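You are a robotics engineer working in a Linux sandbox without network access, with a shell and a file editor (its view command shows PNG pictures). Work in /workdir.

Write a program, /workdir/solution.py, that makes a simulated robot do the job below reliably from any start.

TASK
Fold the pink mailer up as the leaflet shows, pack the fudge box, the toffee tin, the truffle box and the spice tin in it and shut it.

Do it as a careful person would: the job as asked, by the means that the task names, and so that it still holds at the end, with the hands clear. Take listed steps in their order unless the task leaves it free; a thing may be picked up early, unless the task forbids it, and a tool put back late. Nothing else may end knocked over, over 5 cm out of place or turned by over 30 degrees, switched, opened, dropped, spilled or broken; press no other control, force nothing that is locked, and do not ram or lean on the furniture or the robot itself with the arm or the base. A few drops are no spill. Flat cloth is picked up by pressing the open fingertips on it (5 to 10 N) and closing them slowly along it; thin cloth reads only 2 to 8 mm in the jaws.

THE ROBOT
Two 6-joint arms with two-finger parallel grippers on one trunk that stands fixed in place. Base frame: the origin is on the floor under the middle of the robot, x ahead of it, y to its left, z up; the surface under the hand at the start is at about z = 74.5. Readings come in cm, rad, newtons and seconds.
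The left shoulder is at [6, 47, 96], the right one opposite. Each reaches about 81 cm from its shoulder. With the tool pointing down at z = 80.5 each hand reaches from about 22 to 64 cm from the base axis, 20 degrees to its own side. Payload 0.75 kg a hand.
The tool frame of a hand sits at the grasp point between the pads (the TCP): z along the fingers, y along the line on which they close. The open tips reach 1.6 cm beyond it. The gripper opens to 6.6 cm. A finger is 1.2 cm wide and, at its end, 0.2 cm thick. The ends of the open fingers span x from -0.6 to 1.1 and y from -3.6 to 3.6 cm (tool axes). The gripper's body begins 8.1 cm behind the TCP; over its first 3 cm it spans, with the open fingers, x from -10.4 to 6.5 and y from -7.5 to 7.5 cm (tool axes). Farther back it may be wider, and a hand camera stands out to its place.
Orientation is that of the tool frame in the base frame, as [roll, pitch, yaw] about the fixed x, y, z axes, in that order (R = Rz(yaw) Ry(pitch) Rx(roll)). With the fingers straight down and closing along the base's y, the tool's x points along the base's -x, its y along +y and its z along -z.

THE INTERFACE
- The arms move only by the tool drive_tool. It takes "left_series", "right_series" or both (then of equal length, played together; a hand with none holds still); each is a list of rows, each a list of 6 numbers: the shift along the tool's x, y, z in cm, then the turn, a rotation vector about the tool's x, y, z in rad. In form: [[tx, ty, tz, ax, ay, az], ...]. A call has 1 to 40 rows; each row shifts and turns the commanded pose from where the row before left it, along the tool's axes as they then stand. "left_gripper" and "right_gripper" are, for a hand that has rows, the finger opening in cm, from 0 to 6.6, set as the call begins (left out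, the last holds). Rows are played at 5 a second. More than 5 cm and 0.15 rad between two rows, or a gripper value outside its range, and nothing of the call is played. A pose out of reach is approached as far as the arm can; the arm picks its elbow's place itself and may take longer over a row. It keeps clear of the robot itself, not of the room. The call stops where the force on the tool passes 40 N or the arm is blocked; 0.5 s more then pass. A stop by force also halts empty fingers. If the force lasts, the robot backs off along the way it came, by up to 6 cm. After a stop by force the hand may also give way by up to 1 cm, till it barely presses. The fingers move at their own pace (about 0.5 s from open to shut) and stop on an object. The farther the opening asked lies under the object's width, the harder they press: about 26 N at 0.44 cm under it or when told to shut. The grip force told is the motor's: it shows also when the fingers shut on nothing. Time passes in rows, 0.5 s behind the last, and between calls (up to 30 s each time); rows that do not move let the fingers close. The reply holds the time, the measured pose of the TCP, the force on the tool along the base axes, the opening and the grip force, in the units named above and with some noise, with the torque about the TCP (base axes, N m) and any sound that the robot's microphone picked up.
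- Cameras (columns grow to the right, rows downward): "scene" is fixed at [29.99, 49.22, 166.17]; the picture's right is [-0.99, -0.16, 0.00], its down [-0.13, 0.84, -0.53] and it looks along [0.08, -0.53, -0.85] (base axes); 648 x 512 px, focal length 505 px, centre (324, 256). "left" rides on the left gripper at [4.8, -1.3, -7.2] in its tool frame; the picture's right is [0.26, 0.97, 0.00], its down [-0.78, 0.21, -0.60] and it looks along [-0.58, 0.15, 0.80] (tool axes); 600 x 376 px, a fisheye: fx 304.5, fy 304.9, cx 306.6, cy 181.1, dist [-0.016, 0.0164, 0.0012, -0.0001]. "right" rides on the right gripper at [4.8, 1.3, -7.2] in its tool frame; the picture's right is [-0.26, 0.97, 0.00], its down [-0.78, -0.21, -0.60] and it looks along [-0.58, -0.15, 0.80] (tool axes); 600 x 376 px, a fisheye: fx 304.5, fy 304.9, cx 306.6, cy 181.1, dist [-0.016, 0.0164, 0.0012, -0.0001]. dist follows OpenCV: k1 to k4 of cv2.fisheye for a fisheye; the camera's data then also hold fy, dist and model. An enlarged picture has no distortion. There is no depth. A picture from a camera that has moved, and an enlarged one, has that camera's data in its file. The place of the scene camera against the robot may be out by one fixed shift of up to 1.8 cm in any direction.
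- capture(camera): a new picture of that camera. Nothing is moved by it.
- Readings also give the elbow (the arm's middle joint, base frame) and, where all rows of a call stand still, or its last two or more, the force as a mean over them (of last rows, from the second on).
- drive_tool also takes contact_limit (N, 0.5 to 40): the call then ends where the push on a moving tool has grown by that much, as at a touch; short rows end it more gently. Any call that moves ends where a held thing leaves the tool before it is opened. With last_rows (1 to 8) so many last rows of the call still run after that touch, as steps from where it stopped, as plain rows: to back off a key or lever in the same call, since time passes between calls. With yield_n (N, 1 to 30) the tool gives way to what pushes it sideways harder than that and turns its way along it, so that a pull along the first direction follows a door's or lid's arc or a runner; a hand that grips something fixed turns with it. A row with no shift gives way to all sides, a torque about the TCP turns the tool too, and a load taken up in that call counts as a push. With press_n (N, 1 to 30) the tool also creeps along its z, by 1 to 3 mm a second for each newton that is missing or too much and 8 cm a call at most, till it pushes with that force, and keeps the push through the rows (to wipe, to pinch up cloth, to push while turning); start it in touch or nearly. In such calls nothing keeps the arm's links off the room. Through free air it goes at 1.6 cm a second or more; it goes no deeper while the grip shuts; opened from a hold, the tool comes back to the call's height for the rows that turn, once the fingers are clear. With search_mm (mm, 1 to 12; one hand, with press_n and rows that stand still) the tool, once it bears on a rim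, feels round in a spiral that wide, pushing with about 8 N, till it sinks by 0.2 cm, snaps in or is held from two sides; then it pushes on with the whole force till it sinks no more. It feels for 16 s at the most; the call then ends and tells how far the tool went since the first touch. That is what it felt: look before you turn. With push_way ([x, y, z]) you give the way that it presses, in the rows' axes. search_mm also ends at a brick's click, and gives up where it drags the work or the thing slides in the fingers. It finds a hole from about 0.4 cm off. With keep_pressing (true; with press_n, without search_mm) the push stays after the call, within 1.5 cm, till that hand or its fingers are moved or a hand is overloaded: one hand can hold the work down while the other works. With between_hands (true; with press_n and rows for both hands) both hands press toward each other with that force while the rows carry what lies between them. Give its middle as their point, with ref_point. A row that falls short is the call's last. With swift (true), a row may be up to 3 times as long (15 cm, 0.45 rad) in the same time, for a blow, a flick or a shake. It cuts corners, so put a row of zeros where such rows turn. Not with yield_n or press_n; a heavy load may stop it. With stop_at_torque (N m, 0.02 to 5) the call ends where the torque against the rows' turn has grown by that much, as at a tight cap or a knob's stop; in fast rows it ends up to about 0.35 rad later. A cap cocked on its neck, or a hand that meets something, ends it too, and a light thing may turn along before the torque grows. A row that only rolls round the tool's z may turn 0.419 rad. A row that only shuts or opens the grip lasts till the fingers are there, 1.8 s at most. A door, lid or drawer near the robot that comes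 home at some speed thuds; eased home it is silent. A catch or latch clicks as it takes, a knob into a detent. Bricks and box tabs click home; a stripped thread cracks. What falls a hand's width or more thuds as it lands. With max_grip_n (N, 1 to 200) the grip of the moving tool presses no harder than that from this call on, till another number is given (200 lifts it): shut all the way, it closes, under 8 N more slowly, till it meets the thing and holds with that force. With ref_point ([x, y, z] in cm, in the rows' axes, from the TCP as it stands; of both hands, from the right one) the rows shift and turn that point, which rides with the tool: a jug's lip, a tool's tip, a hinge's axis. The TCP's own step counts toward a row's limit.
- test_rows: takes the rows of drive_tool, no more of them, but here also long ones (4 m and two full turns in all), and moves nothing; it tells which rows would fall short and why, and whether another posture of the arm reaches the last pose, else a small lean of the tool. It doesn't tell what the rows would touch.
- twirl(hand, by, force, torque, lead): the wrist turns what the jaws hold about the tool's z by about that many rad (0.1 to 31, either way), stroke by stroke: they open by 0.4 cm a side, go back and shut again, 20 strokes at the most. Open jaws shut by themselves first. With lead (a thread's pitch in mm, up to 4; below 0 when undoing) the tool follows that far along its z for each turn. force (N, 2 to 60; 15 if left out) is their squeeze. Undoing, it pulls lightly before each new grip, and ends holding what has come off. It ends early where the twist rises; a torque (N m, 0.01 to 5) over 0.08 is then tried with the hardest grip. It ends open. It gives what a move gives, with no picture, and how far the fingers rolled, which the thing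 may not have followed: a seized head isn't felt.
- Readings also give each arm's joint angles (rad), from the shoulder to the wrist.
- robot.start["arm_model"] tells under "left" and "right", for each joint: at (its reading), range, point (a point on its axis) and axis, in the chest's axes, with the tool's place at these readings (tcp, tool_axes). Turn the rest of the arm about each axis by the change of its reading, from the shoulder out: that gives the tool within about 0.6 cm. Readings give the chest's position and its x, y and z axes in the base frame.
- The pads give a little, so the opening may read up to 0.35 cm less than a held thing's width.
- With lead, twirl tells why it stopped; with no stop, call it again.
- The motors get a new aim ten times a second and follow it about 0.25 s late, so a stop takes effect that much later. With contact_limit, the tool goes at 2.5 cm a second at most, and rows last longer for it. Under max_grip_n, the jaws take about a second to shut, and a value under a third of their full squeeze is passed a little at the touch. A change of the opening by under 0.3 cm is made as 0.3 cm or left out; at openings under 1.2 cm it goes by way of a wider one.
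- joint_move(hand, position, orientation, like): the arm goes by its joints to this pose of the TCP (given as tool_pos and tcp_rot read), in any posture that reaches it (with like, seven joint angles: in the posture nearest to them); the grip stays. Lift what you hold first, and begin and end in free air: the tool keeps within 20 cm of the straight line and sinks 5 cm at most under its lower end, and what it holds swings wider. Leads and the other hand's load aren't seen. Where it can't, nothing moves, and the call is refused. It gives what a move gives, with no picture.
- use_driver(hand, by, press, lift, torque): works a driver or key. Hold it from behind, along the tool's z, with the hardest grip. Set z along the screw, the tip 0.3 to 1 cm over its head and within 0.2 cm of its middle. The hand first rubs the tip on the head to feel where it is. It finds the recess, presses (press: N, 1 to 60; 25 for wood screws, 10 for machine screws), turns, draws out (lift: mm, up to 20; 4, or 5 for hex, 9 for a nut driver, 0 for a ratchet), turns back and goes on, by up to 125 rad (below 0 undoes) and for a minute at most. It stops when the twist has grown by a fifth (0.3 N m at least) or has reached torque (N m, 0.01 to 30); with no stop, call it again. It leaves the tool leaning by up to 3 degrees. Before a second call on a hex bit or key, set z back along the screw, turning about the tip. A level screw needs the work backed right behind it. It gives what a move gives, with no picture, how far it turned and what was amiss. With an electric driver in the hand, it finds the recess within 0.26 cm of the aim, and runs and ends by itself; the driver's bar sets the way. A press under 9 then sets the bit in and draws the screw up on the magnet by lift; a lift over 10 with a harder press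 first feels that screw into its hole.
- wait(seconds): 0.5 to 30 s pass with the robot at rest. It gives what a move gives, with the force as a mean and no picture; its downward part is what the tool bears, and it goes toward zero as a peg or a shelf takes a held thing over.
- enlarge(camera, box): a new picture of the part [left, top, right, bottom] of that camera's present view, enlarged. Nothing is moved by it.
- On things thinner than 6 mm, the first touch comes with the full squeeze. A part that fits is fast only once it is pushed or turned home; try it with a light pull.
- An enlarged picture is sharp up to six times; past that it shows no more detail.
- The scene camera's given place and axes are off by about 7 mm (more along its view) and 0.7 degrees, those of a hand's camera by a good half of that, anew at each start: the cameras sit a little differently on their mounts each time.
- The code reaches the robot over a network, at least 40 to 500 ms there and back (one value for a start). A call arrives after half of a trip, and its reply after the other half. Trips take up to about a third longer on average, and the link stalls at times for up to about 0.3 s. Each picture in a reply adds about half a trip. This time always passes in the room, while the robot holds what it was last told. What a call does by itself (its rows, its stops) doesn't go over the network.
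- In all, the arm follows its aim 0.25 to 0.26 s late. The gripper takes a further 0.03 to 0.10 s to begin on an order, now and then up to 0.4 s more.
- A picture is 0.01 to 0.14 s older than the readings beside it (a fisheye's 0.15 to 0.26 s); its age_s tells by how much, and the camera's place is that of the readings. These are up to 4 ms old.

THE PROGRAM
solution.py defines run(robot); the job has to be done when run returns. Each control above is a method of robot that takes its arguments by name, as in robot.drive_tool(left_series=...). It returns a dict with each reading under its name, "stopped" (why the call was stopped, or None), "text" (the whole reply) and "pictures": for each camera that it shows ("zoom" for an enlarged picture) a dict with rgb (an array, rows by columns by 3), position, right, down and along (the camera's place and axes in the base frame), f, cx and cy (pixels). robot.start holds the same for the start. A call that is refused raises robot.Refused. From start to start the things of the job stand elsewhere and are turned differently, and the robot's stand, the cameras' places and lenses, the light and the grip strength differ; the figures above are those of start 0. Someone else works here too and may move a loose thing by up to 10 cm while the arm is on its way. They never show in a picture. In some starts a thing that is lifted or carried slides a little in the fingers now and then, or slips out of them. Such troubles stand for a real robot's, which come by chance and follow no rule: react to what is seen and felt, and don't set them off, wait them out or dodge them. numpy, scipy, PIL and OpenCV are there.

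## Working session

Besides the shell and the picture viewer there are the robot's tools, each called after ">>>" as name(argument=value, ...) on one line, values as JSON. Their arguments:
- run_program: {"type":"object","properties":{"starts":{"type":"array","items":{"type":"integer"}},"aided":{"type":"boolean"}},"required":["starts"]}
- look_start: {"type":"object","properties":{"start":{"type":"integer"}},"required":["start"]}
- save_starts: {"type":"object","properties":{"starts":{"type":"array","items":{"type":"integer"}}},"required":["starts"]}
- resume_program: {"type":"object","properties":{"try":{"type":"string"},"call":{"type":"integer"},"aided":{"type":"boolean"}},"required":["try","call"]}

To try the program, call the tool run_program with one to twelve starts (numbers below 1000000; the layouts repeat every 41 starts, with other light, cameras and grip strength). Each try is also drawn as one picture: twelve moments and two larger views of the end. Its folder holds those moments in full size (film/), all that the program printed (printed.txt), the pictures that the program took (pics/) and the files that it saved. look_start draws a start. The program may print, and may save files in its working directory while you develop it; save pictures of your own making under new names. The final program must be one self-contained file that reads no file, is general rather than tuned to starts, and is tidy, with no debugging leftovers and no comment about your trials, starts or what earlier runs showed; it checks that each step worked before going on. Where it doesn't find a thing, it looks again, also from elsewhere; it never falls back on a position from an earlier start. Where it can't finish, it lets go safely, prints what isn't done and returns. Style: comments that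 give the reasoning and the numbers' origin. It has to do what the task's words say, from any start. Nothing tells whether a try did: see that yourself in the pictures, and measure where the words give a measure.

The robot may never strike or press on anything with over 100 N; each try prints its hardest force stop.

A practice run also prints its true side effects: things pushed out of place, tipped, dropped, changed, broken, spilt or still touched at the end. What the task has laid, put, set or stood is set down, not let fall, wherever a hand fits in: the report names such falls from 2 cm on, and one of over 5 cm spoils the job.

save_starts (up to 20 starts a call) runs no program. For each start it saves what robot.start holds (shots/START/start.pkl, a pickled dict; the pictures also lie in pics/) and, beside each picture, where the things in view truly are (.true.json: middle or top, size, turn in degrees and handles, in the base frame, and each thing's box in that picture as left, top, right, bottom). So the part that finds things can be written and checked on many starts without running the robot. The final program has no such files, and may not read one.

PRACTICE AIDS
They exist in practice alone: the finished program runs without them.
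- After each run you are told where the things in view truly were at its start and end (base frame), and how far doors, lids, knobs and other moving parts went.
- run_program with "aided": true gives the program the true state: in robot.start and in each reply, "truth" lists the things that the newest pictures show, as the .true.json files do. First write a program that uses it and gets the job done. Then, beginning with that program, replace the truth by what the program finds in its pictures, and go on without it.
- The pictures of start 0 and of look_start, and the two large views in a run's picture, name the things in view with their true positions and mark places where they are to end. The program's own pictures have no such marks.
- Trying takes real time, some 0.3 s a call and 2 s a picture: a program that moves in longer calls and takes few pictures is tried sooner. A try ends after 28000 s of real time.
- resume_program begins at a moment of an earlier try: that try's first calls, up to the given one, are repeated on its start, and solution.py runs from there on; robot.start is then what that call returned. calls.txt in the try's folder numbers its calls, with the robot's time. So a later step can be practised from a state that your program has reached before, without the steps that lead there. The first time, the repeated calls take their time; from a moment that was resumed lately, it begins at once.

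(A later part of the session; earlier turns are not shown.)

```bash
cd /workdir; cat src/2_vision.py src/5_look.py
```

```text
# ------------------------------------------------------------------------- seeing the mailer

# The estimate is one vector: the mailer's place and angles, then twelve errors of each arm.
MAILER_SIZE = 3 + len(CREASES)
ARM_ERRORS = np.r_[np.radians([0.5, 0.5, 0.5, 1.5, 1.5, 2.5]), 0.3, 0.3, 0.3, np.radians([0.35, 0.35, 0.35])]
VIEW_ERRORS = np.r_[0.07, 0.07, 0.07, np.radians([0.25, 0.25, 0.25])]     # what the arm's errors leave unexplained
Sighting = namedtuple('Sighting', 'mailer found doubts')
BALL = np.array([unit(way) for way in itertools.product((-1, 0, 1), repeat=3) if any(way)])


class Camera:
    """A hand camera at given joint readings, with what it has in sight there."""

    def __init__(self, arm, joints, others=()):
        self.arm, self.joints = arm, joints.copy()
        self.place(arm.errors)
        self.free = self.uncovered(others)

    def place(self, errors):
        """Sets the camera's pose for these errors of the six joints and of the camera's mount."""
        q = self.joints + errors[:6]
        position, axes = pose_of(self.arm.side, q)
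        self.eye = position + axes @ (self.arm.mount[0] + errors[6:9])
        self.axes = axes @ matrix_of(errors[9:]) @ self.arm.mount[1]
        self.twists = np.r_[joint_twists(self.arm.side, q), twists(axes.T), twists(axes.T, self.eye)]

    def project(self, points):
        lens, local = self.arm.lens, (points - self.eye) @ self.axes
        across = np.maximum(np.hypot(local[..., 0], local[..., 1]), 1e-9)
        angle = np.minimum(np.arctan2(across, local[..., 2]), 1.8)
        scale = angle * np.polyval([*lens['dist'][::-1], 1], angle ** 2) / across
        return local[..., :2] * scale[..., None] * (lens['f'], lens['fy']) + (lens['cx'] - 0.5, lens['cy'] - 0.5)

    def uncovered(self, others):
        """Marks the pixels that neither the hand's own fingers nor the other arm cover."""
        covered = np.zeros(self.arm.lens['size'], np.uint8)
        centres, radii = arm_balls(self.arm.side, (self.joints + self.arm.errors[:6])[None], OPEN)
        pixels = self.project(centres[0, :24, None] + (radii[:24, None, None] + 0.1) * BALL)
        outlines = list(pixels.reshape(2, -1, 2))
        for other in others:
            centres, radii = arm_balls(other.side, other.q[None], other.opening)
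            ahead = (centres[0] - self.eye) @ self.axes[:, 2] > 2
            outlines += list(self.project(centres[0, ahead, None] + (radii[ahead, None, None] + 0.5) * BALL))
        for outline in outlines:
            cv2.fillConvexPoly(covered, cv2.convexHull(outline.astype(np.int32)), 1)
        return cv2.dilate(covered, np.ones((7, 7), np.uint8)) == 0

    def sample(self, image, pixels, order=1):
        return map_coordinates(image, [pixels[..., 1], pixels[..., 0]], order=order, mode='constant')

    def depths(self, frames, points):
        """For each panel the share of the way to each point at which the ray meets it, else infinity."""
        turns, shifts = frames
        eyes = np.einsum('ki,kij->kj', self.eye - shifts, turns)[:, None]
        rays = (points - self.eye) @ turns
        share = (CARD / 2 - eyes[..., 2]) / np.where(rays[..., 2] == 0, 1e-9, rays[..., 2])
        met = panel_at(eyes[..., :2] + share[..., None] * rays[..., :2]) == np.arange(len(NAMES))[:, None]
        return np.where(met & (share > 0), share, np.inf)

    def edges(self, mailer):
        """The cut edges and sharp creases in sight, each on the face that its panel shows."""
        frames = turns, shifts = mailer.frames()
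        folds = np.abs(np.r_[90, mailer.vector()[3:]])
        chosen = np.flatnonzero(folds[EDGE_CREASE] > 35)
        panel = EDGE_PANEL[chosen]
        faces = np.einsum('ki,ki->k', self.eye - shifts, turns[:, :, 2]) > CARD / 2
        points = np.einsum('nij,nj->ni', turns[panel], np.c_[EDGE_POINT[chosen], CARD * faces[panel]]) + shifts[panel]
        pixels = self.project(points)
        seen = self.sample(self.free, pixels, 0) & ((points[:, 0] > SLAB_FACE + 0.5) | (points[:, 2] > SLAB_TOP))
        chosen, panel, points, pixels = chosen[seen], panel[seen], points[seen], pixels[seen]
        depths = self.depths(frames, points)
        depths[panel, np.arange(len(panel))] = np.inf
        seen = depths.min(0, initial=np.inf) > 0.996
        chosen, panel, points, pixels = chosen[seen], panel[seen], points[seen], pixels[seen]
        along, out = (np.einsum('nij,nj->ni', turns[panel, :, :2], way[chosen]) for way in (EDGE_ALONG, EDGE_OUT))
        tangent = self.project(points + 0.1 * along) - pixels
        length = np.maximum(np.linalg.norm(tangent, axis=1), 1e-6)
        normals = tangent[:, ::-1] * (1, -1) / length[:, None]
        widths = ((self.project(points + 0.1 * out) - pixels) * normals).sum(1)
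        normals *= np.where(widths < 0, -1, 1)[:, None]
        sideways = np.cross(points - self.eye, along)
        sideways *= (0.5 * np.sign((sideways * out).sum(1)) / np.linalg.norm(sideways, axis=1))[:, None]
        bare = np.isinf(self.depths(frames, points + sideways).min(0, initial=np.inf))
        weights = np.minimum(length, 1.2) * np.where(EDGE_CREASE[chosen] > 0, np.where(bare, 0.7, 0.3), 1)
        return Edges(panel, points, pixels, normals, bare, weights * np.clip(np.abs(widths) / 0.25, 0.3, 1))

    def rates(self, mailer, edges):
        """Pixels by which each edge moves across itself for a unit of the mailer's vector and of the arm's errors."""
        moved = self.project(edges.points[:, None] + 0.01 * np.eye(3)) - edges.pixels[:, None]
        rates = 100 * np.einsum('nij,nj->ni', moved, edges.normals)
        rates = np.c_[rates, np.cross(edges.points, rates)]
        moves = np.c_[np.ones((len(rates), 3)), MOVES_WITH[edges.panel, 1:]]
        return rates @ mailer.twists().T * moves, -rates @ self.twists.T

    def information(self, mailer):
        """The inverse covariance of the mailer's vector that a picture from here would give."""
        edges = self.edges(mailer)
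        by_mailer, by_camera = self.rates(mailer, edges)
        rates = np.c_[by_mailer, by_camera[:, 6:]]
        full = rates.T @ (rates * (edges.weights * np.where(edges.bare, 0.1, 0.03))[:, None])
        shared, own = full[:MAILER_SIZE, MAILER_SIZE:], full[MAILER_SIZE:, MAILER_SIZE:] + np.diag((1.5 * VIEW_ERRORS) ** -2)
        return full[:MAILER_SIZE, :MAILER_SIZE] - shared @ np.linalg.solve(own, shared.T)


class View(Camera):
    """A picture of a hand camera, prepared for finding the card in it."""

    def __init__(self, arm, picture, other):
        super().__init__(arm, arm.measured, [other])
        self.rgb = picture['rgb']
        smooth = cv2.GaussianBlur(self.rgb.astype(np.float32), (0, 0), 0.8)
        self.logs = np.log(smooth + 25)         # ratios of colours hardly change with the light
        self.pinkness, self.brightness = self.logs @ np.float32((1, -2, 1)), self.logs.mean(2)
        self.free &= smooth.max(2) > 12
        red, green, blue = smooth.transpose(2, 0, 1)
        hue = (0.36 * (red - green) - (green - blue)) / (np.ptp(smooth, axis=2) + 10)    # card > 0 > wood
        wooden = self.free & (hue < -0.1) & (smooth[..., 0] > 90)
        self.wood = np.median(np.r_[-np.diff(self.logs[wooden][::7]), [(0.24, 0.33)]], axis=0)
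        self.votes = cv2.resize(np.clip(5 * hue, -1, 1) * self.free, None, fx=0.25, fy=0.25, interpolation=cv2.INTER_AREA)

    def overlap(self, frames):
        """Pink pixels less wooden ones in the silhouette of the panels."""
        turns, shifts = frames
        points = np.einsum('nij,nj->ni', turns[OUTLINE_PANEL, :, :2], OUTLINE_POINT) + shifts[OUTLINE_PANEL]
        silhouette = np.zeros(self.votes.shape, np.uint8)
        for outline in np.split((self.project(points) * 4 - 6).astype(np.int32), OUTLINE_STARTS):
            cv2.fillPoly(silhouette, [outline], 1, shift=4)
        return float((self.votes * silhouette).sum())

    def evidence(self, edges, reach):
        """How much the picture looks like each edge, from 0 to 1, at whole pixels up to reach off it."""
        steps = np.arange(-reach - 1.5, reach + 1.6)
        pixels = edges.pixels[:, None] + steps[:, None] * edges.normals[:, None]
        pinkness, brightness, free = (self.sample(image, pixels, order) for image, order in
                                      ((self.pinkness, 1), (self.brightness, 1), (self.free, 0)))
        drop = (pinkness[:, :-3] - pinkness[:, 3:]) / 0.12
        step = np.abs(brightness[:, :-3] - brightness[:, 3:]) / 0.15
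        strength = np.where(edges.bare[:, None], drop, np.maximum(drop, step)).clip(0)
        return strength / np.sqrt(1 + strength ** 2) * free[:, :-3] * free[:, 3:] * (pinkness[:, :-3] > -0.04)

    def support(self, mailer):
        """Grows with each edge of this mailer that is there, and falls with each that is missing."""
        edges = self.edges(mailer)
        return (edges.weights * ((self.evidence(edges, 2) * (0.85, 0.96, 1, 0.96, 0.85)).max(1) - 0.4)).sum()

    def measure(self, mailer, reach):
        """Offsets of the edges found from those expected, weights, and their rates per mailer and camera error."""
        edges = self.edges(mailer)
        evidence = self.evidence(edges, reach + 1)
        steps, rows = np.arange(-reach - 1, reach + 2), np.arange(len(evidence))
        best = 1 + (evidence * np.exp(-0.25 * (steps / reach) ** 2))[:, 1:-1].argmax(1)
        before, peak, after = (evidence[rows, best + shift] for shift in (-1, 0, 1))
        offsets = steps[best] + np.clip(0.5 * (before - after) / np.minimum(before - 2 * peak + after, -1e-6), -1, 1)
        return offsets, edges.weights * np.clip(2 * peak - 0.5, 0, 1), *self.rates(mailer, edges), edges.weights.sum()


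def search(score, start, steps, rounds=3):
    """Climbs the score along each coordinate, with the steps halved from round to round."""
    best, value = np.array(start, float), score(np.array(start, float))
    for scale in 0.5 ** np.arange(rounds):
        for _ in range(12):
            trials = [best + sign * scale * step for step in np.diag(steps)[np.array(steps) > 0] for sign in (1, -1)]
            values = [score(trial) for trial in trials]
            if max(values) <= value:
                break
            best, value = trials[int(np.argmax(values))], max(values)
    return best


def locate(views, mailer, shift, turn):
    """The mailer put where its silhouette covers the pink best, within this shift and turn."""
    turns, shifts = panel_frames(mailer.angles)

    def score(pose):
        axes = rot(Z, pose[2])
        return sum(view.overlap((axes @ turns, shifts @ axes.T + (pose[0], pose[1], TABLE))) for view in views)

    shifted, turned = (step * np.arange(-(span // step), span // step + 1) for span, step in ((shift, 3), (turn, 12)))
    grid = mailer.vector()[:3] + np.array(list(itertools.product(shifted, shifted, turned)))
    starts = grid[np.argsort([-score(pose) for pose in grid])[:3]]
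    return Mailer(*max((search(score, start, (1.5, 1.5, 6), 4) for start in starts), key=score), mailer.angles)


def errors_of(side):
    return slice(MAILER_SIZE + 12 * (side < 0), MAILER_SIZE + 12 * (side < 0) + 12)


def fit(views, guess, mean, covariance, reaches=(10, 7, 5, 3, 3)):
    """Draws the model's edges onto those in the pictures, looking less far in each round.

    Returns the estimate, its covariance and the share of the edges in sight that were found.
    """
    size, total = len(mean), len(mean) + 6 * len(views)
    prior = np.diag(np.r_[np.zeros(size), np.tile(VIEW_ERRORS ** -2, len(views))])
    prior[:size, :size] = np.linalg.inv(covariance)
    estimate, mean = (np.r_[vector, np.zeros(total - size)] for vector in (guess, mean))

    def place_views():
        for i, view in enumerate(views):
            view.place(estimate[errors_of(view.arm.side)] + np.r_[np.zeros(6), estimate[size + 6 * i:size + 6 * i + 6]])

    for reach in reaches:
        place_views()
        mailer, parts = Mailer.from_vector(estimate[:MAILER_SIZE]), []
        for i, view in enumerate(views):
            offsets, weights, by_mailer, by_camera, in_sight = view.measure(mailer, reach)
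            rates = np.zeros((len(offsets), total))
            rates[:, :MAILER_SIZE], rates[:, errors_of(view.arm.side)] = by_mailer, by_camera
            rates[:, size + 6 * i:size + 6 * i + 6] = by_camera[:, 6:]
            parts.append((offsets, weights, rates, [in_sight]))
        offsets, weights, rates, in_sight = (np.concatenate(part) for part in zip(*parts))
        change, noise = np.zeros(total), max(0.7, reach / 5)
        for tolerance in (3, 3, 1.5, 1, 1):
            # Neighbouring samples share their errors, so about six of them count as one.
            trust = weights / (1 + ((offsets - rates @ change) / (noise * tolerance)) ** 2) / (6 * noise ** 2)
            information = rates.T @ (rates * trust[:, None]) + prior
            change = np.linalg.solve(information, rates.T @ (trust * offsets) + prior @ (mean - estimate))
        estimate = estimate + change
    place_views()
    found = weights[np.abs(offsets - rates @ change) < 1.5].sum() / (in_sight.sum() + 20)
    return estimate[:size], np.linalg.inv(information)[:size, :size], found


def doubts(mailer, hopes):
    """How far each number of the mailer's vector may be off after a move: a crease that was never bent stays flat."""
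    return np.r_[2.0, 2.0, 8.0, [12.0 if name in hopes else 3.0 if mailer.angles[name] > 4 else 0.6 for name in CREASES]]


def refine(views, mailer, errors, spreads, reaches=(10, 7, 5, 3, 3)):
    """The mailer fitted with the arms' errors known, the share of its edges that were found, and the doubts left."""
    mean = np.r_[mailer.vector(), errors]
    estimate, covariance, found = fit(views, mean, mean, np.diag(np.r_[spreads, np.full(len(errors), 1e-6)] ** 2), reaches)
    return Sighting(Mailer.from_vector(estimate[:MAILER_SIZE]), found, np.sqrt(covariance.diagonal()[:MAILER_SIZE]))


def likeness(views, mailer):
    frames = mailer.frames()
    return sum(view.support(mailer) + 0.1 * view.overlap(frames) for view in views)


def interpret(views, before, hopes, errors, lost):
    """The mailer that explains the views best, whether or not the creases in hopes went as hoped."""
    spreads, results = doubts(before, hopes), []
    for mailer in (before.folded(hopes), before)[:1 + bool(hopes)]:
        mailer = locate(views, mailer, *((12, 180) if lost else (0, 0)))
        mailer = refine(views, mailer, errors, spreads).mailer
        for name in hopes:
            trials = [mailer.folded({name: angle}) for angle in (mailer.angles[name], *range(-6, 125, 3))]
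            mailer = max(trials, key=lambda trial: likeness(views, trial) - 0.05 * abs(trial.angles[name] - mailer.angles[name]))
        results.append(refine(views, mailer, errors, spreads, (5, 3, 3)))
    return max(results, key=lambda result: likeness(views, result.mailer))

# ----------------------------------------------------------------------------------- looking

def viewpoint(arm, target, distance, tilt, bearing, roll=0):
    """Tool pose from which the camera sees the target just beyond the open fingertips."""
    axes = lean(arm.side, tilt, bearing, roll)
    return target - axes @ (distance * rot(Y, -19) @ Z + arm.mount[0]), axes


class Eyes(Hands):
    """Keeps the model of the mailer and of the things up to date."""

    def __init__(self, robot):
        super().__init__(robot)
        self.hopes = {}

    def view(self, arm):
        return View(arm, self.robot.capture(camera=arm.name)['pictures'][arm.name], self.other(arm))

    def can_go(self, arm, pose, room=3):
        q = joints_for(arm.side, *pose)
        return joint_margin(q) > 0.1 and self.gaps(arm, q[None], OPEN, joints_for(-arm.side, *self.parking(self.other(arm))))[0] > room

    def retire(self, poses):
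        """Takes the open hands to poses in free air and makes sure of the robot's aim there."""
        self.travel(poses, dict.fromkeys(poses, OPEN))
        for arm in poses:
            if arm.adrift or arm.flipped or np.abs(arm.measured - arm.commanded - JOINT_LAG.mean(0)).max() > 0.05:
                self.anchor(arm)

    def calibrate(self):
        """Finds the flat blank and, from views of it in unlike postures, how the joints' zeros and the
        cameras' mounts are off. That takes the fingertips' error from several millimetres to about one."""
        wide = np.r_[8.0, 8.0, 20.0] ** 2
        estimate = np.r_[self.mailer.vector(), np.zeros(24)]
        covariance = np.diag(np.r_[wide, np.full(len(CREASES), 0.1), ARM_ERRORS ** 2, ARM_ERRORS ** 2])
        # Target on the blank (u, v), distance, tilt, bearing, roll.
        postures = [((7, 14), 36, 0, 90, 0), ((6, 12), 22, 50, 90, 0), ((12, 11), 22, 35, 30, 0), ((8, 13), 20, 20, 60, -90),
                    ((14, 11), 24, 30, 45, 180), ((4, 13), 20, 25, 100, 90), ((12, 10), 26, 40, 70, 0)]
        good = dict.fromkeys(self.arms, 0)
        for turn, ((u, v), *posture) in enumerate(postures * 2):
            if turn >= len(postures) and min(good.values()) >= 4:
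                break
            poses = {arm: viewpoint(arm, self.mailer.to_base((u, 0, 0)) + v * arm.side * Y, *posture) for arm in self.arms}
            poses = {arm: pose for arm, pose in poses.items() if self.can_go(arm, pose)}
            try:
                self.retire({arm: poses.get(arm, self.parking(arm)) for arm in self.arms})
            except Setback:
                continue
            for arm in poses:
                view, results = self.view(arm), []
                for spread, reach in ((0, (0, 0)), (1, (12, 36))):      # where it was, else wherever it has been put
                    guess, prior = estimate.copy(), covariance.copy()
                    prior[:3, :3] += spread * np.diag(wide)
                    if spread or not good[arm]:
                        guess[:3] = locate([view], self.mailer, *reach).vector()[:3]
                    new, new_covariance, found = fit([view], guess, estimate, prior, (20, 14, 10, 7, 5, 3, 3))
                    surprise = (new - estimate) @ np.linalg.solve(prior, new - estimate)
                    results.append((found - 0.01 * surprise - 0.15 * spread, new, new_covariance))
                    view.place(arm.errors)
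                merit, new, new_covariance = max(results, key=lambda result: result[0])
                if merit > 0.35:
                    estimate, covariance, good[arm] = new, new_covariance, good[arm] + 1
                    self.mailer = Mailer(*estimate[:3])
                    for each in self.arms:
                        each.errors = estimate[errors_of(each.side)]
            if self.room.leaflet is None and any(good.values()):
                self.room.note_leaflet(self.mailer)
        if min(good.values()) < 3:
            raise GiveUp('the flat mailer was not found')

    def outlooks(self, arm, mailer, holder):
        """Poses from which the arm can look at the mailer, with the information that each would give."""
        moved = np.isin(EDGE_PANEL, [NAMES.index(name) for name in self.hopes] or EDGE_PANEL)
        target = (mailer.rim()[moved].mean(0) + mailer.to_base((2, 0, 3))) / 2
        poses = [viewpoint(arm, target, *posture) for posture in
                 itertools.product((27, 35), (15, 35, 52, 66), (15, 45, 75, 105, 135), (0, -90, 90, 180))]
        q = joints_for(arm.side, *(np.array(part) for part in zip(*poses)))
        beside = holder.q if holder else joints_for(-arm.side, *self.parking(self.other(arm)))
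        near = np.abs(q - arm.q).max(1)
        usable = np.flatnonzero((joint_margin(q) > 0.1) & (self.gaps(arm, q, OPEN, beside) > 3))
        return [(poses[i], q[i], Camera(arm, q[i] - arm.errors[:6], [holder] * bool(holder)).information(mailer), 0.1 * near[i])
                for i in usable]

    def vantage(self, holder, known):
        """The poses of the free hands that leave least doubt, given the inverse covariance known so far."""
        mailer, chosen = self.mailer.folded(self.hopes), {}
        options = {arm: self.outlooks(arm, mailer, holder) for arm in self.arms if arm is not holder}
        enough = np.r_[0.1, 0.1, 0.5, np.full(len(CREASES), 1.5)]
        for arm in [*options, *options]:        # each in turn, then once more in view of the other's choice
            fellow = chosen.get(self.other(arm))
            if options[arm]:
                q, information, costs = (np.array(part) for part in list(zip(*options[arm]))[1:])
                left = np.linalg.inv(known + information + (fellow[2] if fellow else 0)).diagonal(0, 1, 2)
                costs = costs + np.log1p(left / enough ** 2).sum(1)
                if fellow:
                    costs += 99 * (self.gaps(arm, q, OPEN, fellow[1]) < 3)
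                chosen[arm] = options[arm][costs.argmin()]
        return {arm: chosen[arm][0] if arm in chosen else self.parking(arm) for arm in options}

    def look(self, holder=None):
        """Fits the mailer to new pictures, from further places as long as they leave it in doubt."""
        views, errors = [], np.r_[self.left.errors, self.right.errors]
        known = np.diag(doubts(self.mailer, self.hopes) ** -2)
        for turn in range(4):
            poses = self.vantage(holder, known)
            try:
                self.retire(poses)
            except Setback:
                pass
            new = [self.view(arm) for arm in poses]
            known = known + sum(view.information(self.mailer.folded(self.hopes)) for view in new)
            views = views[-2:] + new
            sighting = self.interpret(views, errors)
            if sighting.found > 0.4 and (sighting.doubts.max() < 4 or turn):
                self.mailer, self.hopes = sighting.mailer, {}
                return
        raise GiveUp('the mailer cannot be made out')

    def interpret(self, views, errors):
        sighting = interpret(views, self.mailer, self.hopes, errors, False)
        return sighting if sighting.found > 0.4 else interpret(views, self.mailer, self.hopes, errors, True)

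    def spot(self, item, views, middle, reach):
        """Notes where the item lies, on a board or beside it, if the views show it near this middle."""
        match, top, yaw = max((Overview(views, np.r_[middle[:2], ground + item.size[2]], reach).find(item)
                               for ground in (BOARD_TOP, TABLE)), key=lambda result: result[0])
        if match > GOOD_MATCH:
            item.top, item.yaw = np.r_[top[:2], self.room.ground(top) + item.size[2]], yaw
        return match > GOOD_MATCH

    def scan(self, items):
        """Searches the table for these items from ever more places, each on its own side first."""
        views = []
        places = ((36, 33, 0, 90), (42, 36, 15, 20), (50, 38, 25, 60), (32, 26, 20, 20), (36, 16, 10, 60), (50, 18, 20, 45), (42, 50, 10, 20))
        for turn, (x, y, tilt, bearing) in enumerate(places):
            poses = {arm: viewpoint(arm, np.array([x, y * arm.side, TABLE]), 38, tilt, bearing) for arm in self.arms}
            poses = {arm: pose for arm, pose in poses.items() if self.can_go(arm, pose)}
            try:
                self.retire(poses)
            except Setback:
                continue
            views += [self.view(arm) for arm in poses]
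            for middle_y in (36, 0, -36)[:(turn > 0) + 2 * (turn > 3)]:
                items = [item for item in items if not self.spot(item, views[-8:], (42, middle_y * item.side), 24)]
            if not items:
                return
        raise GiveUp(f'the {items[0].name} was not found')

    def survey(self):
        self.scan(self.room.items)
        self.room.note_boards()

    def find_item(self, item):
        """Looks for the item round where it last was, from several sides because of glare, and then everywhere."""
        arm, views = self.arms[int(item.top[1] < 0)], []
        for posture in ((8, 20), (35, 90), (35, 10), (20, 60, -90), (50, 60)):
            pose = viewpoint(arm, item.top, 28, *posture)
            if self.can_go(arm, pose):
                self.retire({arm: pose, self.other(arm): self.parking(self.other(arm))})
                views.append(self.view(arm))
                if len(views) > 1 and self.spot(item, views, item.top, 13):
                    return
        self.scan([item])
```

```bash
cd /workdir; cat src/7_close.py src/3_items.py
```

```text
# -------------------------------------------------------------------------- packing, shutting

PACKING_PLACE = 36.5, 0, (2, 4, 10)     # x, yaw and leeway: both hands reach the lid and keep off the slab


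class Job(Folder):
    """Packs the tray and shuts its lid."""

    @staticmethod
    def item_grasp(item, yaw):
        """The hand leans as it will in the mailer, its fingertips 8 mm above the item's bottom."""
        axes = rot(Z, yaw) @ from_front(item.leans[0])
        return item.top - (item.size[2] - 0.8) * Z - axes @ tip(), axes

    def pick(self, arm, item):
        def cost(yaw):
            q = joints_for(arm.side, *self.item_grasp(item, yaw))
            centres, radii = arm.balls(q[None], OPEN)
            room = np.minimum(self.mailer.gap(centres), self.fixed_gap(arm, q[None], centres)) - radii
            return crowding(room.min()) + crowding(12 * joint_margin(q)) + 0.05 * np.abs(q - arm.q).sum()

        yaw = min(np.arange(0, 360, 15) if item.is_round else item.yaw + np.array([0, 180]), key=cost)
        position, axes = self.item_grasp(item, yaw)
        self.travel({arm: (position - 7 * axes[:, 2], axes)}, {arm: OPEN})
        # A last picture shows that it is still there, and from so near the arm's errors hardly count.
        match, top, turn = Overview([self.view(arm)], item.top, 1.7).find(item)
        if match > 0.8 * GOOD_MATCH:
            item.top, yaw = top, yaw + (0 if item.is_round else (turn - yaw + 90) % 180 - 90)
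        elif self.attempt % 2 == 0:         # seen there afresh, it is only lost in glare
            raise Setback(f'the {item.name} is not where it was')
        position, axes = self.item_grasp(item, yaw)
        self.play({arm: arm.line([(position - 3 * axes[:, 2], axes), (position, axes)], 1.5)})
        self.set_grip([arm], 0, hold=5, max_grip_n=8)       # a carton takes no more
        self.check_load(arm, item)
        arm.load_radius = item.size[0] / 2 + 0.5
        self.play({arm: arm.line([(position + 7 * Z, axes)], 2)})

    @staticmethod
    def check_load(arm, item):
        if abs(arm.opening - item.size[1]) > 0.6:
            raise Setback(f'the {item.name} is not in the hand')

    def put(self, arm, item):
        """A box goes in tilted, as the finger beside the wall needs room, and settles when the hand opens."""
        along, tilt = item.leans
        axes, berth = from_front(along, -item.side * tilt), np.array([*item.berth, 1.1 + np.sin(np.radians(tilt)) * item.size[1] / 2])
        stroke = Stroke([berth + (-1.5, 0, 7.5), berth + 2.5 * Z, berth], axes)
        self.approach({arm: stroke}, park=True)
        self.check_load(arm, item)
        self.follow({arm: stroke}, 1)
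        self.check_load(arm, item)
        arm.load_radius = 0.0
        self.set_grip([arm], item.size[1] + 0.6)
        position, axes = arm.pose()
        self.play({arm: arm.line([(position - back * axes[:, 2] + back / 2 * Z, axes) for back in (2, 6)], 1.5)}, max_grip_n=200)
        item.packed = True

    def pack_item(self, item):
        self.find_item(item)
        if (np.abs((item.top - self.mailer.origin) @ self.mailer.axes)[:2] < (4, 7)).all():
            item.packed = True      # it has slid out of the fingers into the mailer
            return
        arm, self.room.in_hand = self.arms[int(item.top[1] < 0)], item
        try:
            self.pick(arm, item)
            self.put(arm, item)
        except Setback:
            if arm.load_radius:
                item.top[:2] = arm.pose()[0][:2]
                self.put_aside(arm, item)
            raise
        finally:
            self.room.in_hand = None

    def put_aside(self, arm, item):
        """Sets a thing that is still in the hand back down on its board."""
        if abs(arm.opening - item.size[1]) < 0.6:
            middle, axes = self.room.boards[item.side < 0]
            item.top = np.r_[(middle + (-4.5 if item.is_round else 4.5) * axes[:, 0])[:2], BOARD_TOP + item.size[2]]
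            position, axes = max((self.item_grasp(item, yaw) for yaw in range(0, 360, 45)),
                                 key=lambda pose: joint_margin(joints_for(arm.side, *pose)))
            self.withdraw([arm], up=4)
            self.travel({arm: (position + 6 * Z, axes)})
            self.play({arm: arm.line([(position, axes)], 1.2)})

    def pack(self):
        self.turn_to(*PACKING_PLACE)
        for item in self.room.items:
            self.until(lambda: item.packed, lambda: self.pack_item(item), f'the {item.name} is not packed')

    def end_pinch(self, panel, point, shapes, swivel, tilt=0, opening=4.0):
        """The stroke that pinches a wing or the flap from the lid's far end, takes it through the shapes and
        leaves it; the fingers are swivelled in the card's plane and, in the end, tilted out of it."""
        fingers, index, poses = rot(Z, swivel) @ -X, NAMES.index(panel), []
        for shape, back in zip([{}] * 3 + shapes + shapes[-1:] * 2, [6] + [0] * (len(shapes) + 3) + [6]):
            turns, shifts = panel_frames({**self.mailer.angles, **shape})
            axes = rot(np.cross(fingers, Z), tilt * min(shape.get(panel, 0) / 90, 1) ** 2) @ tool_axes(fingers, -np.sign(point[1]) * Z)
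            poses.append((turns[index] @ (np.array([*point, CARD / 2]) - back * fingers) + shifts[index], turns[index] @ axes))
        return Stroke(*zip(*poses), grips=[opening] * 2 + [0] * (len(shapes) + 1) + [3] * 2)

    def bend_pinched(self, strokes):
        self.approach(strokes)
        self.follow({arm: stroke[:3] for arm, stroke in strokes.items()}, 1.2, hold=2)
        if min(arm.opening for arm in strokes) < 0.08:
            raise Setback('the card is not between the fingers')
        self.follow({arm: stroke[2:] for arm, stroke in strokes.items()})

    def fold_wings(self):
        """Both hands pinch the wings of the upright lid and, for want of room, overbend them by turns."""
        now = np.array([self.angle('wing', 1), self.angle('wing', -1), self.angle('lid')])
        course = np.r_[np.linspace(now, (60, 60, 0), 5)[1:], np.linspace((60, 60, 0), (125, 55, 0), 5)[1:],
                       np.linspace((125, 55, 0), (55, 125, 0), 5)[1:], np.linspace((55, 125, 0), (66, 66, 0), 5)[1:]]
        shapes = [dict(zip(('left wing', 'right wing', 'lid'), row)) for row in course]
        self.hopes = {'left wing': 59, 'right wing': 59, 'lid': 0}
        self.bend_pinched({arm: self.end_pinch(on_side(arm.side, 'wing'), (19.4, 10.3 * arm.side), shapes, 12 * arm.side, 8)
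                           for arm in self.arms})

    def fold_flap(self, course, rest):
        """The right hand takes the flap through the course of lid and flap angles, while the left one keeps
        the light tray from sliding or tipping. The lid leans back to keep the hand above the tray."""
        course = np.array([(self.angle('lid'), self.angle('flap')), *course], float)
        shapes = [dict(zip(('lid', 'flap'), row)) for a, b in zip(course, course[1:]) for row in np.linspace(a, b, 4)[1:]]
        holds = [Stroke([(-HALF_DEPTH, 3.3, 3.5)], lean(1, tilt, 90, roll)) for tilt in (30, 38, 46) for roll in (90, -90)]
        strokes = [self.end_pinch('flap', (FLAP_ROOT + 2.6, v), shapes, swivel) for v in (-4, -2, -0.01) for swivel in range(-30, 31, 10)]
        plan = self.plan(self.right, strokes, [{}] * 3 + shapes + shapes[-1:] * 2, holds, bare=9)
        self.hopes = {'lid': -5, 'flap': rest}
        self.grasp(self.left, self.pinch(plan.holder.points[0], plan.holder.axes[0], 3.5))
        self.bend_pinched({self.right: plan.stroke})
        self.let_go([self.left], 3.5)

    def corner_block(self, side, table, first_slope):
        """The stroke of a half-open hand that sits astride a corner of the lid, one finger on the wing."""
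        grip, depth, wing, rows = 3.4, 2.1, on_side(side, 'wing'), []
        for lid, fold, out, up, squeeze, push in table:
            normal, along = rot(Y, -lid) @ X, rot(Y, -lid) @ Z
            across = unit(depth * normal - side * np.sqrt(grip ** 2 - depth ** 2) * Y)
            slope = np.interp(lid, (-10, 80), (first_slope, 78))
            axes = tool_axes(rot(across, -side * slope) @ -along, -side * across)
            point = self.point(wing, {'lid': lid, wing: fold}, (19.5, 10.35 * side, 0)) + out * side * Y + up * normal
            rows.append((point, axes, tip(side, grip), grip, -squeeze * side * Y - push * normal))
        return Stroke(*zip(*rows), cost=0.01 * abs(first_slope - 25))

    def lead_wings_in(self):
        """The hands squeeze the wings in and carry the lid down. It goes well beyond the angle at which the
        wings are inside, so as not to spring back out, and is eased up again."""
        lid, wing = self.angle('lid'), min(self.angle('wing', 1), self.angle('wing', -1))
        # Lid, wing, distance out and up from there, push inward and downward.
        table = [(lid, wing, 2, 3, 0, 0), (lid, wing, 1, 0.8, 0, 0), (lid, (wing + 90) / 2, 0, 0.3, 1, 0), (lid, 90, 0, 0, 5, 0)]
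        table += [(swing, 90, 0, 0, 5, 1.5) for swing in np.linspace(lid + 2, max(lid + 4, 58), 8)]
        table += [(62, 90, 0, 0, 0, 2), (64, 90, 1.6, 0, 0, 2), (72, 90, 1.6, 0, 0, 3), (81, 90, 1.6, 0, 0, 4),
                  (70, 90, 1.6, 0, 0, 1), (58, 90, 1.6, 0, 0, 0), (46, 90, 1.6, 0, 0, 0), (46, 90, 2.5, 3, 0, 0)]
        self.hopes = {'lid': 48, 'left wing': 88, 'right wing': 88}
        shapes = [{'lid': row[0], 'left wing': row[1], 'right wing': row[1]} for row in table]
        strokes = {arm: self.plan(arm, [self.corner_block(arm.side, table, slope) for slope in (4, 11, 18, 25)], shapes, bare=9).stroke
                   for arm in self.arms}
        self.approach(strokes)
        self.follow(strokes, 0.6)

    def tuck_flap(self):
        """The right hand's front finger folds the flap under, and its rear one takes the lid down till the
        flap is inside, while the left hand's fingers behind the back wall keep the tray in place."""
        lid, flap = max(self.angle('lid'), 50), self.angle('flap')
        # Lid, flap, distance from the flap's crease, lean, opening and push.
        table = [(lid, flap - 35, 4.2, 12, OPEN, 0), (lid, flap - 5, 4.2, 15, OPEN, 0), (lid, 85, 4.1, 20, OPEN, 1), (lid + 1, 100, 4, 22, OPEN, 3),
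                 (lid + 2, 110, 3.8, 25, OPEN, 4), (lid + 2, 110, 3.8, 25, 4.6, 4), (66, 110, 3.6, 24, 4.6, 4),
                 (75, 104, 2, 12, 4.6, 2), (86, 88, 0.2, 0, 4.6, 0)]
        lids, flaps, along, tilts, grips, pushes = np.array(table, float).T
        shapes = [{'lid': a, 'flap': b} for a, b in zip(lids, flaps)]
        points = [self.point('flap', shape, (FLAP_ROOT + d, -2.5, -0.1)) for shape, d in zip(shapes, along)]
        inward = pushes[:, None] * np.array([rot(Y, -swing) @ -X for swing in lids + flaps])
        strokes = [Stroke(points, [lean(-1, tilt, 0, roll) for tilt in tilts], [tip(finger, grip) for grip in grips], grips, inward)
                   for roll, finger in ((0, -1), (180, 1))]
        stops = [Stroke([(6.8, 1.5, 3.5)], lean(1, tilt, bearing, roll), cost=0.01 * (abs(tilt - 55) + abs(bearing - 112)))
                 for tilt in (48, 55, 62) for bearing in (104, 112, 120) for roll in (0, 180)]
        _, _, stroke, stop = self.plan(self.right, strokes, shapes, stops, bare=9)
        point, axes = stop.points[0], stop.axes[0]
        arrival = Stroke([point + 2 * X - 3 * axes[:, 2], point + 2 * X, point], axes)
        self.hopes = {'lid': 82, 'flap': 96}
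        self.approach({self.left: arrival, self.right: stroke})
        self.follow({self.left: arrival}, 0.8)
        self.follow({self.right: stroke, self.left: Stroke([point] * len(table), axes, loads=-np.outer(inward[:, 0].clip(0), X))}, 1)
        self.withdraw([self.right], up=5)
        self.follow({self.left: arrival[::-1]})

    def press_lid(self):
        stroke = Stroke([(-3.5, -2, 12), (-3.9, -2, 8), (-3.9, -2, 6.4), (-3.9, -2, 6.1), (-3.9, -2, 6.1)], lean(-1, 15, 60),
                        loads=np.outer((0, 1, 2, 6, 14), -Z))
        self.hopes = {'lid': 91, 'flap': 89, 'left wing': 90, 'right wing': 90}
        self.approach({self.right: stroke}, park=True)
        self.follow({self.right: stroke}, 0.6, hold=3)
        self.withdraw([self.right], up=5)

    def work_on_lid(self):
        lid, flap, wing = self.angle('lid'), self.angle('flap'), min(self.angle('wing', 1), self.angle('wing', -1))
        if lid > 60 and flap > 88:
            self.press_lid()
        elif lid > 42 and flap > 45:
            self.tuck_flap()
        elif wing < 40 and flap > 25:       # it is in the way of the fingers on the wings
            self.fold_flap([(-10, 30), (-10, -20), (-5, 0)], 0)
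        elif wing < 40:
            self.fold_wings()
        elif flap < 50:
            self.fold_flap([(-25, 60), (-48, 132), (-25, 85), (6, 62)], 61)
        else:
            self.lead_wings_in()

    def shut(self):
        self.turn_to(*PACKING_PLACE)
        self.until(lambda: self.angle('lid') > 86, self.work_on_lid, 'the lid does not stay shut', 14)

    STAGES = ('calibrate', 'survey', 'raise_back_wall', 'settle', 'raise_front_wall', 'fold_ears', 'raise_sides',
              'lock_sides', 'pack', 'shut')


def run(robot):
    job = Job(robot)
    for i, stage in enumerate(Job.STAGES):
        try:
            getattr(job, stage)()
        except (GiveUp, Setback, robot.Refused) as reason:
            job.recover()
            print(f'Stopped: {reason}. Not done:', ', '.join(Job.STAGES[i:]).replace('_', ' '))
            return

# ---------------------------------------------------------------------- the things to be packed

BOARD_TOP, BOARD_HALF = TABLE + 0.8, np.array([10.0, 6.0])
GOOD_MATCH = 0.42       # the things themselves reach 0.55 and more, corners of boards and leaflet 0.3


class Item:
    """A box or tin: its size, its tint (log red/green and green/blue less the table's), the side on which it
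    is laid out, its place (u, v) in the mailer and the leans about v and u that get a hand there."""

    def __init__(self, name, size, tint, side, berth, leans):
        self.name, self.size, self.tint, self.side, self.berth, self.leans = name, size, tint, side, berth, leans
        self.is_round, self.top, self.yaw, self.packed = size[0] == size[1], None, 0.0, False

    def outline(self, yaw):
        """Points round the top, eight in each quarter, and the outward direction at each."""
        ways = np.radians(yaw + (np.arange(32) * 11.25 if self.is_round else np.repeat((0, 90, 180, 270), 8)))
        out = np.c_[np.cos(ways), np.sin(ways)]
        across, along = (np.repeat(np.tile(sizes, 2), 8)[:, None] / 2 for sizes in (self.size[:2], self.size[1::-1]))
        shifts = np.tile(np.linspace(-0.85, 0.85, 8), 4)[:, None] * (not self.is_round)
        return across * out + along * shifts * out[:, ::-1] * (-1, 1), out


def items_to_pack():
    """In the order of packing: a box at each end and the tins in a row between them."""
    return [Item('fudge box', (6.2, 4.0, 2.0), (-0.21, -0.25), 1, (0, 5.2), (22, 17)),
            Item('toffee tin', (4.6, 4.6, 2.0), (-0.04, 0.16), 1, (2.8, 0), (33, 0)),
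            Item('truffle box', (6.6, 3.6, 2.1), (0.14, -0.5), -1, (0, -5.3), (22, 17)),
            Item('spice tin', (4.6, 4.6, 2.0), (0.26, -0.02), -1, (-2.1, 0), (10, 0))]


class Overview:
    """The views laid onto one level square, in which only what lies at its height comes out sharp."""

    CELL, WAYS = 0.2, np.radians(np.arange(0, 180, 15))

    def __init__(self, views, middle, reach):
        steps = np.arange(-reach - 4, reach + 4, self.CELL)
        self.middle, self.reach, self.first = middle, reach, middle[:2] + steps[0]
        grid = middle + np.stack(np.meshgrid(steps, steps, [0], indexing='ij'), -1)[:, :, 0]
        cos, sin = (way(self.WAYS).astype(np.float32)[:, None, None, None] for way in (np.cos, np.sin))
        self.edges, self.tints, total = 0, [], 0.3
        for view in views:
            pixels = view.project(grid).astype(np.float32)
            logs, free = (cv2.remap(image, pixels, None, cv2.INTER_LINEAR) for image in (view.logs, np.float32(view.free)))
            free = cv2.erode(free, np.ones((5, 5))) * np.where(logs.min(2) > np.log(275), 0.2, 1)      # glare shows nothing
            colours = np.dstack([-np.diff(logs, axis=2), 0.6 * logs.mean(2)])
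            along_x, along_y = (cv2.Sobel(colours, -1, 1 - i, i) for i in (1, 0))
            steep = np.linalg.norm(cos * along_x + sin * along_y, axis=3)
            strength = (steep - np.roll(steep, len(steep) // 2, 0)).clip(0) / 0.25
            self.edges, total = self.edges + free * strength / np.sqrt(1 + strength ** 2), total + free
            self.tints.append(np.where(free[..., None] > 0.5, colours[..., :2] - view.wood, 0))
        self.edges /= total

    def find(self, item):
        """How well the best place fits the item's outline and tint, from 0 to 1, with its top and its yaw there."""
        way, tints = unit(item.tint), np.array(self.tints)
        tinted = (np.clip(2 * tints @ way / np.linalg.norm(item.tint) - 0.4, 0, 1) * np.exp(-(tints @ (way[1], -way[0])) ** 2 / 0.04)).max(0)

        def fits(places, yaw, edges, order):
            points, out = item.outline(yaw)
            rim, within = (np.moveaxis(places[:, None] + points - inset * out - self.first, -1, 0) / self.CELL for inset in (0, 0.3))
            ways = np.broadcast_to(np.round(np.arctan2(out[:, 1], out[:, 0]) / self.WAYS[1]) % len(self.WAYS), rim[0].shape)
            quarters = map_coordinates(edges, [ways, *rim], order=order).reshape(-1, 4, 8).mean(2)
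            return (quarters + 0.05).prod(1) ** 0.25 * (0.3 + 0.7 * map_coordinates(tinted, within, order=0).mean(1))

        steps = np.arange(-self.reach, self.reach, 0.4)
        places = self.middle[:2] + np.array(list(itertools.product(steps, steps)))
        yaws = [0] if item.is_round else range(0, 180, 9)
        widened = np.array([cv2.dilate(layer, np.ones((3, 3))) for layer in self.edges])
        rough = np.array([fits(places, yaw, widened, 0) for yaw in yaws])
        turn, place = np.unravel_index(rough.argmax(), rough.shape)
        best = search(lambda pose: fits(pose[None, :2], pose[2], self.edges, 1)[0], (*places[place], yaws[turn]), (0.2, 0.2, 4 * (not item.is_round)))
        return fits(best[None, :2], best[2], self.edges, 1)[0], np.r_[best[:2], self.middle[2]], best[2]


class Room:
    """What stands on the table besides the mailer."""

    def __init__(self):
        self.items, self.boards, self.leaflet, self.in_hand = items_to_pack(), [], None, None

    def note_leaflet(self, blank):
        """It stands a few centimetres behind the flat blank and leans back."""
        flap = blank.rim()[EDGE_PANEL == NAMES.index('flap')]
        self.leaflet = np.array([flap[:, 0].max() + 4, flap[:, 1].mean(), TABLE])

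    def note_boards(self):
        """Each board lies lengthwise under its two things."""
        for side in (1, -1):
            a, b = (item.top for item in self.items if item.side == side)
            self.boards.append(((a + b) / 2, rot(Z, np.degrees(np.arctan2(*(a - b)[1::-1])))))

    def beside_boards(self, points):
        return np.min([np.linalg.norm(np.maximum(np.abs((points - middle) @ axes[:, :2]) - BOARD_HALF, 0), axis=-1)
                       for middle, axes in self.boards] + [np.full(points.shape[:-1], 99.0)], axis=0)

    def ground(self, point):
        return TABLE if self.boards and self.beside_boards(point) > 0 else BOARD_TOP

    def gap(self, points):
        gap = np.hypot(self.beside_boards(points), np.maximum(points[..., 2] - BOARD_TOP, 0))
        for item in self.items:
            if item.top is not None and not item.packed and item is not self.in_hand:
                beside = np.maximum(np.linalg.norm((points - item.top)[..., :2], axis=-1) - item.size[0] / 2 - 0.3, 0)
                gap = np.minimum(gap, np.hypot(beside, np.maximum(points[..., 2] - item.top[2], 0)))
        if self.leaflet is not None:
            before = (points - self.leaflet) @ rot(Y, 30) @ -X
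            gap = np.minimum(gap, np.maximum(before, np.abs(points[..., 1] - self.leaflet[1]) - 24))
        return gap
```

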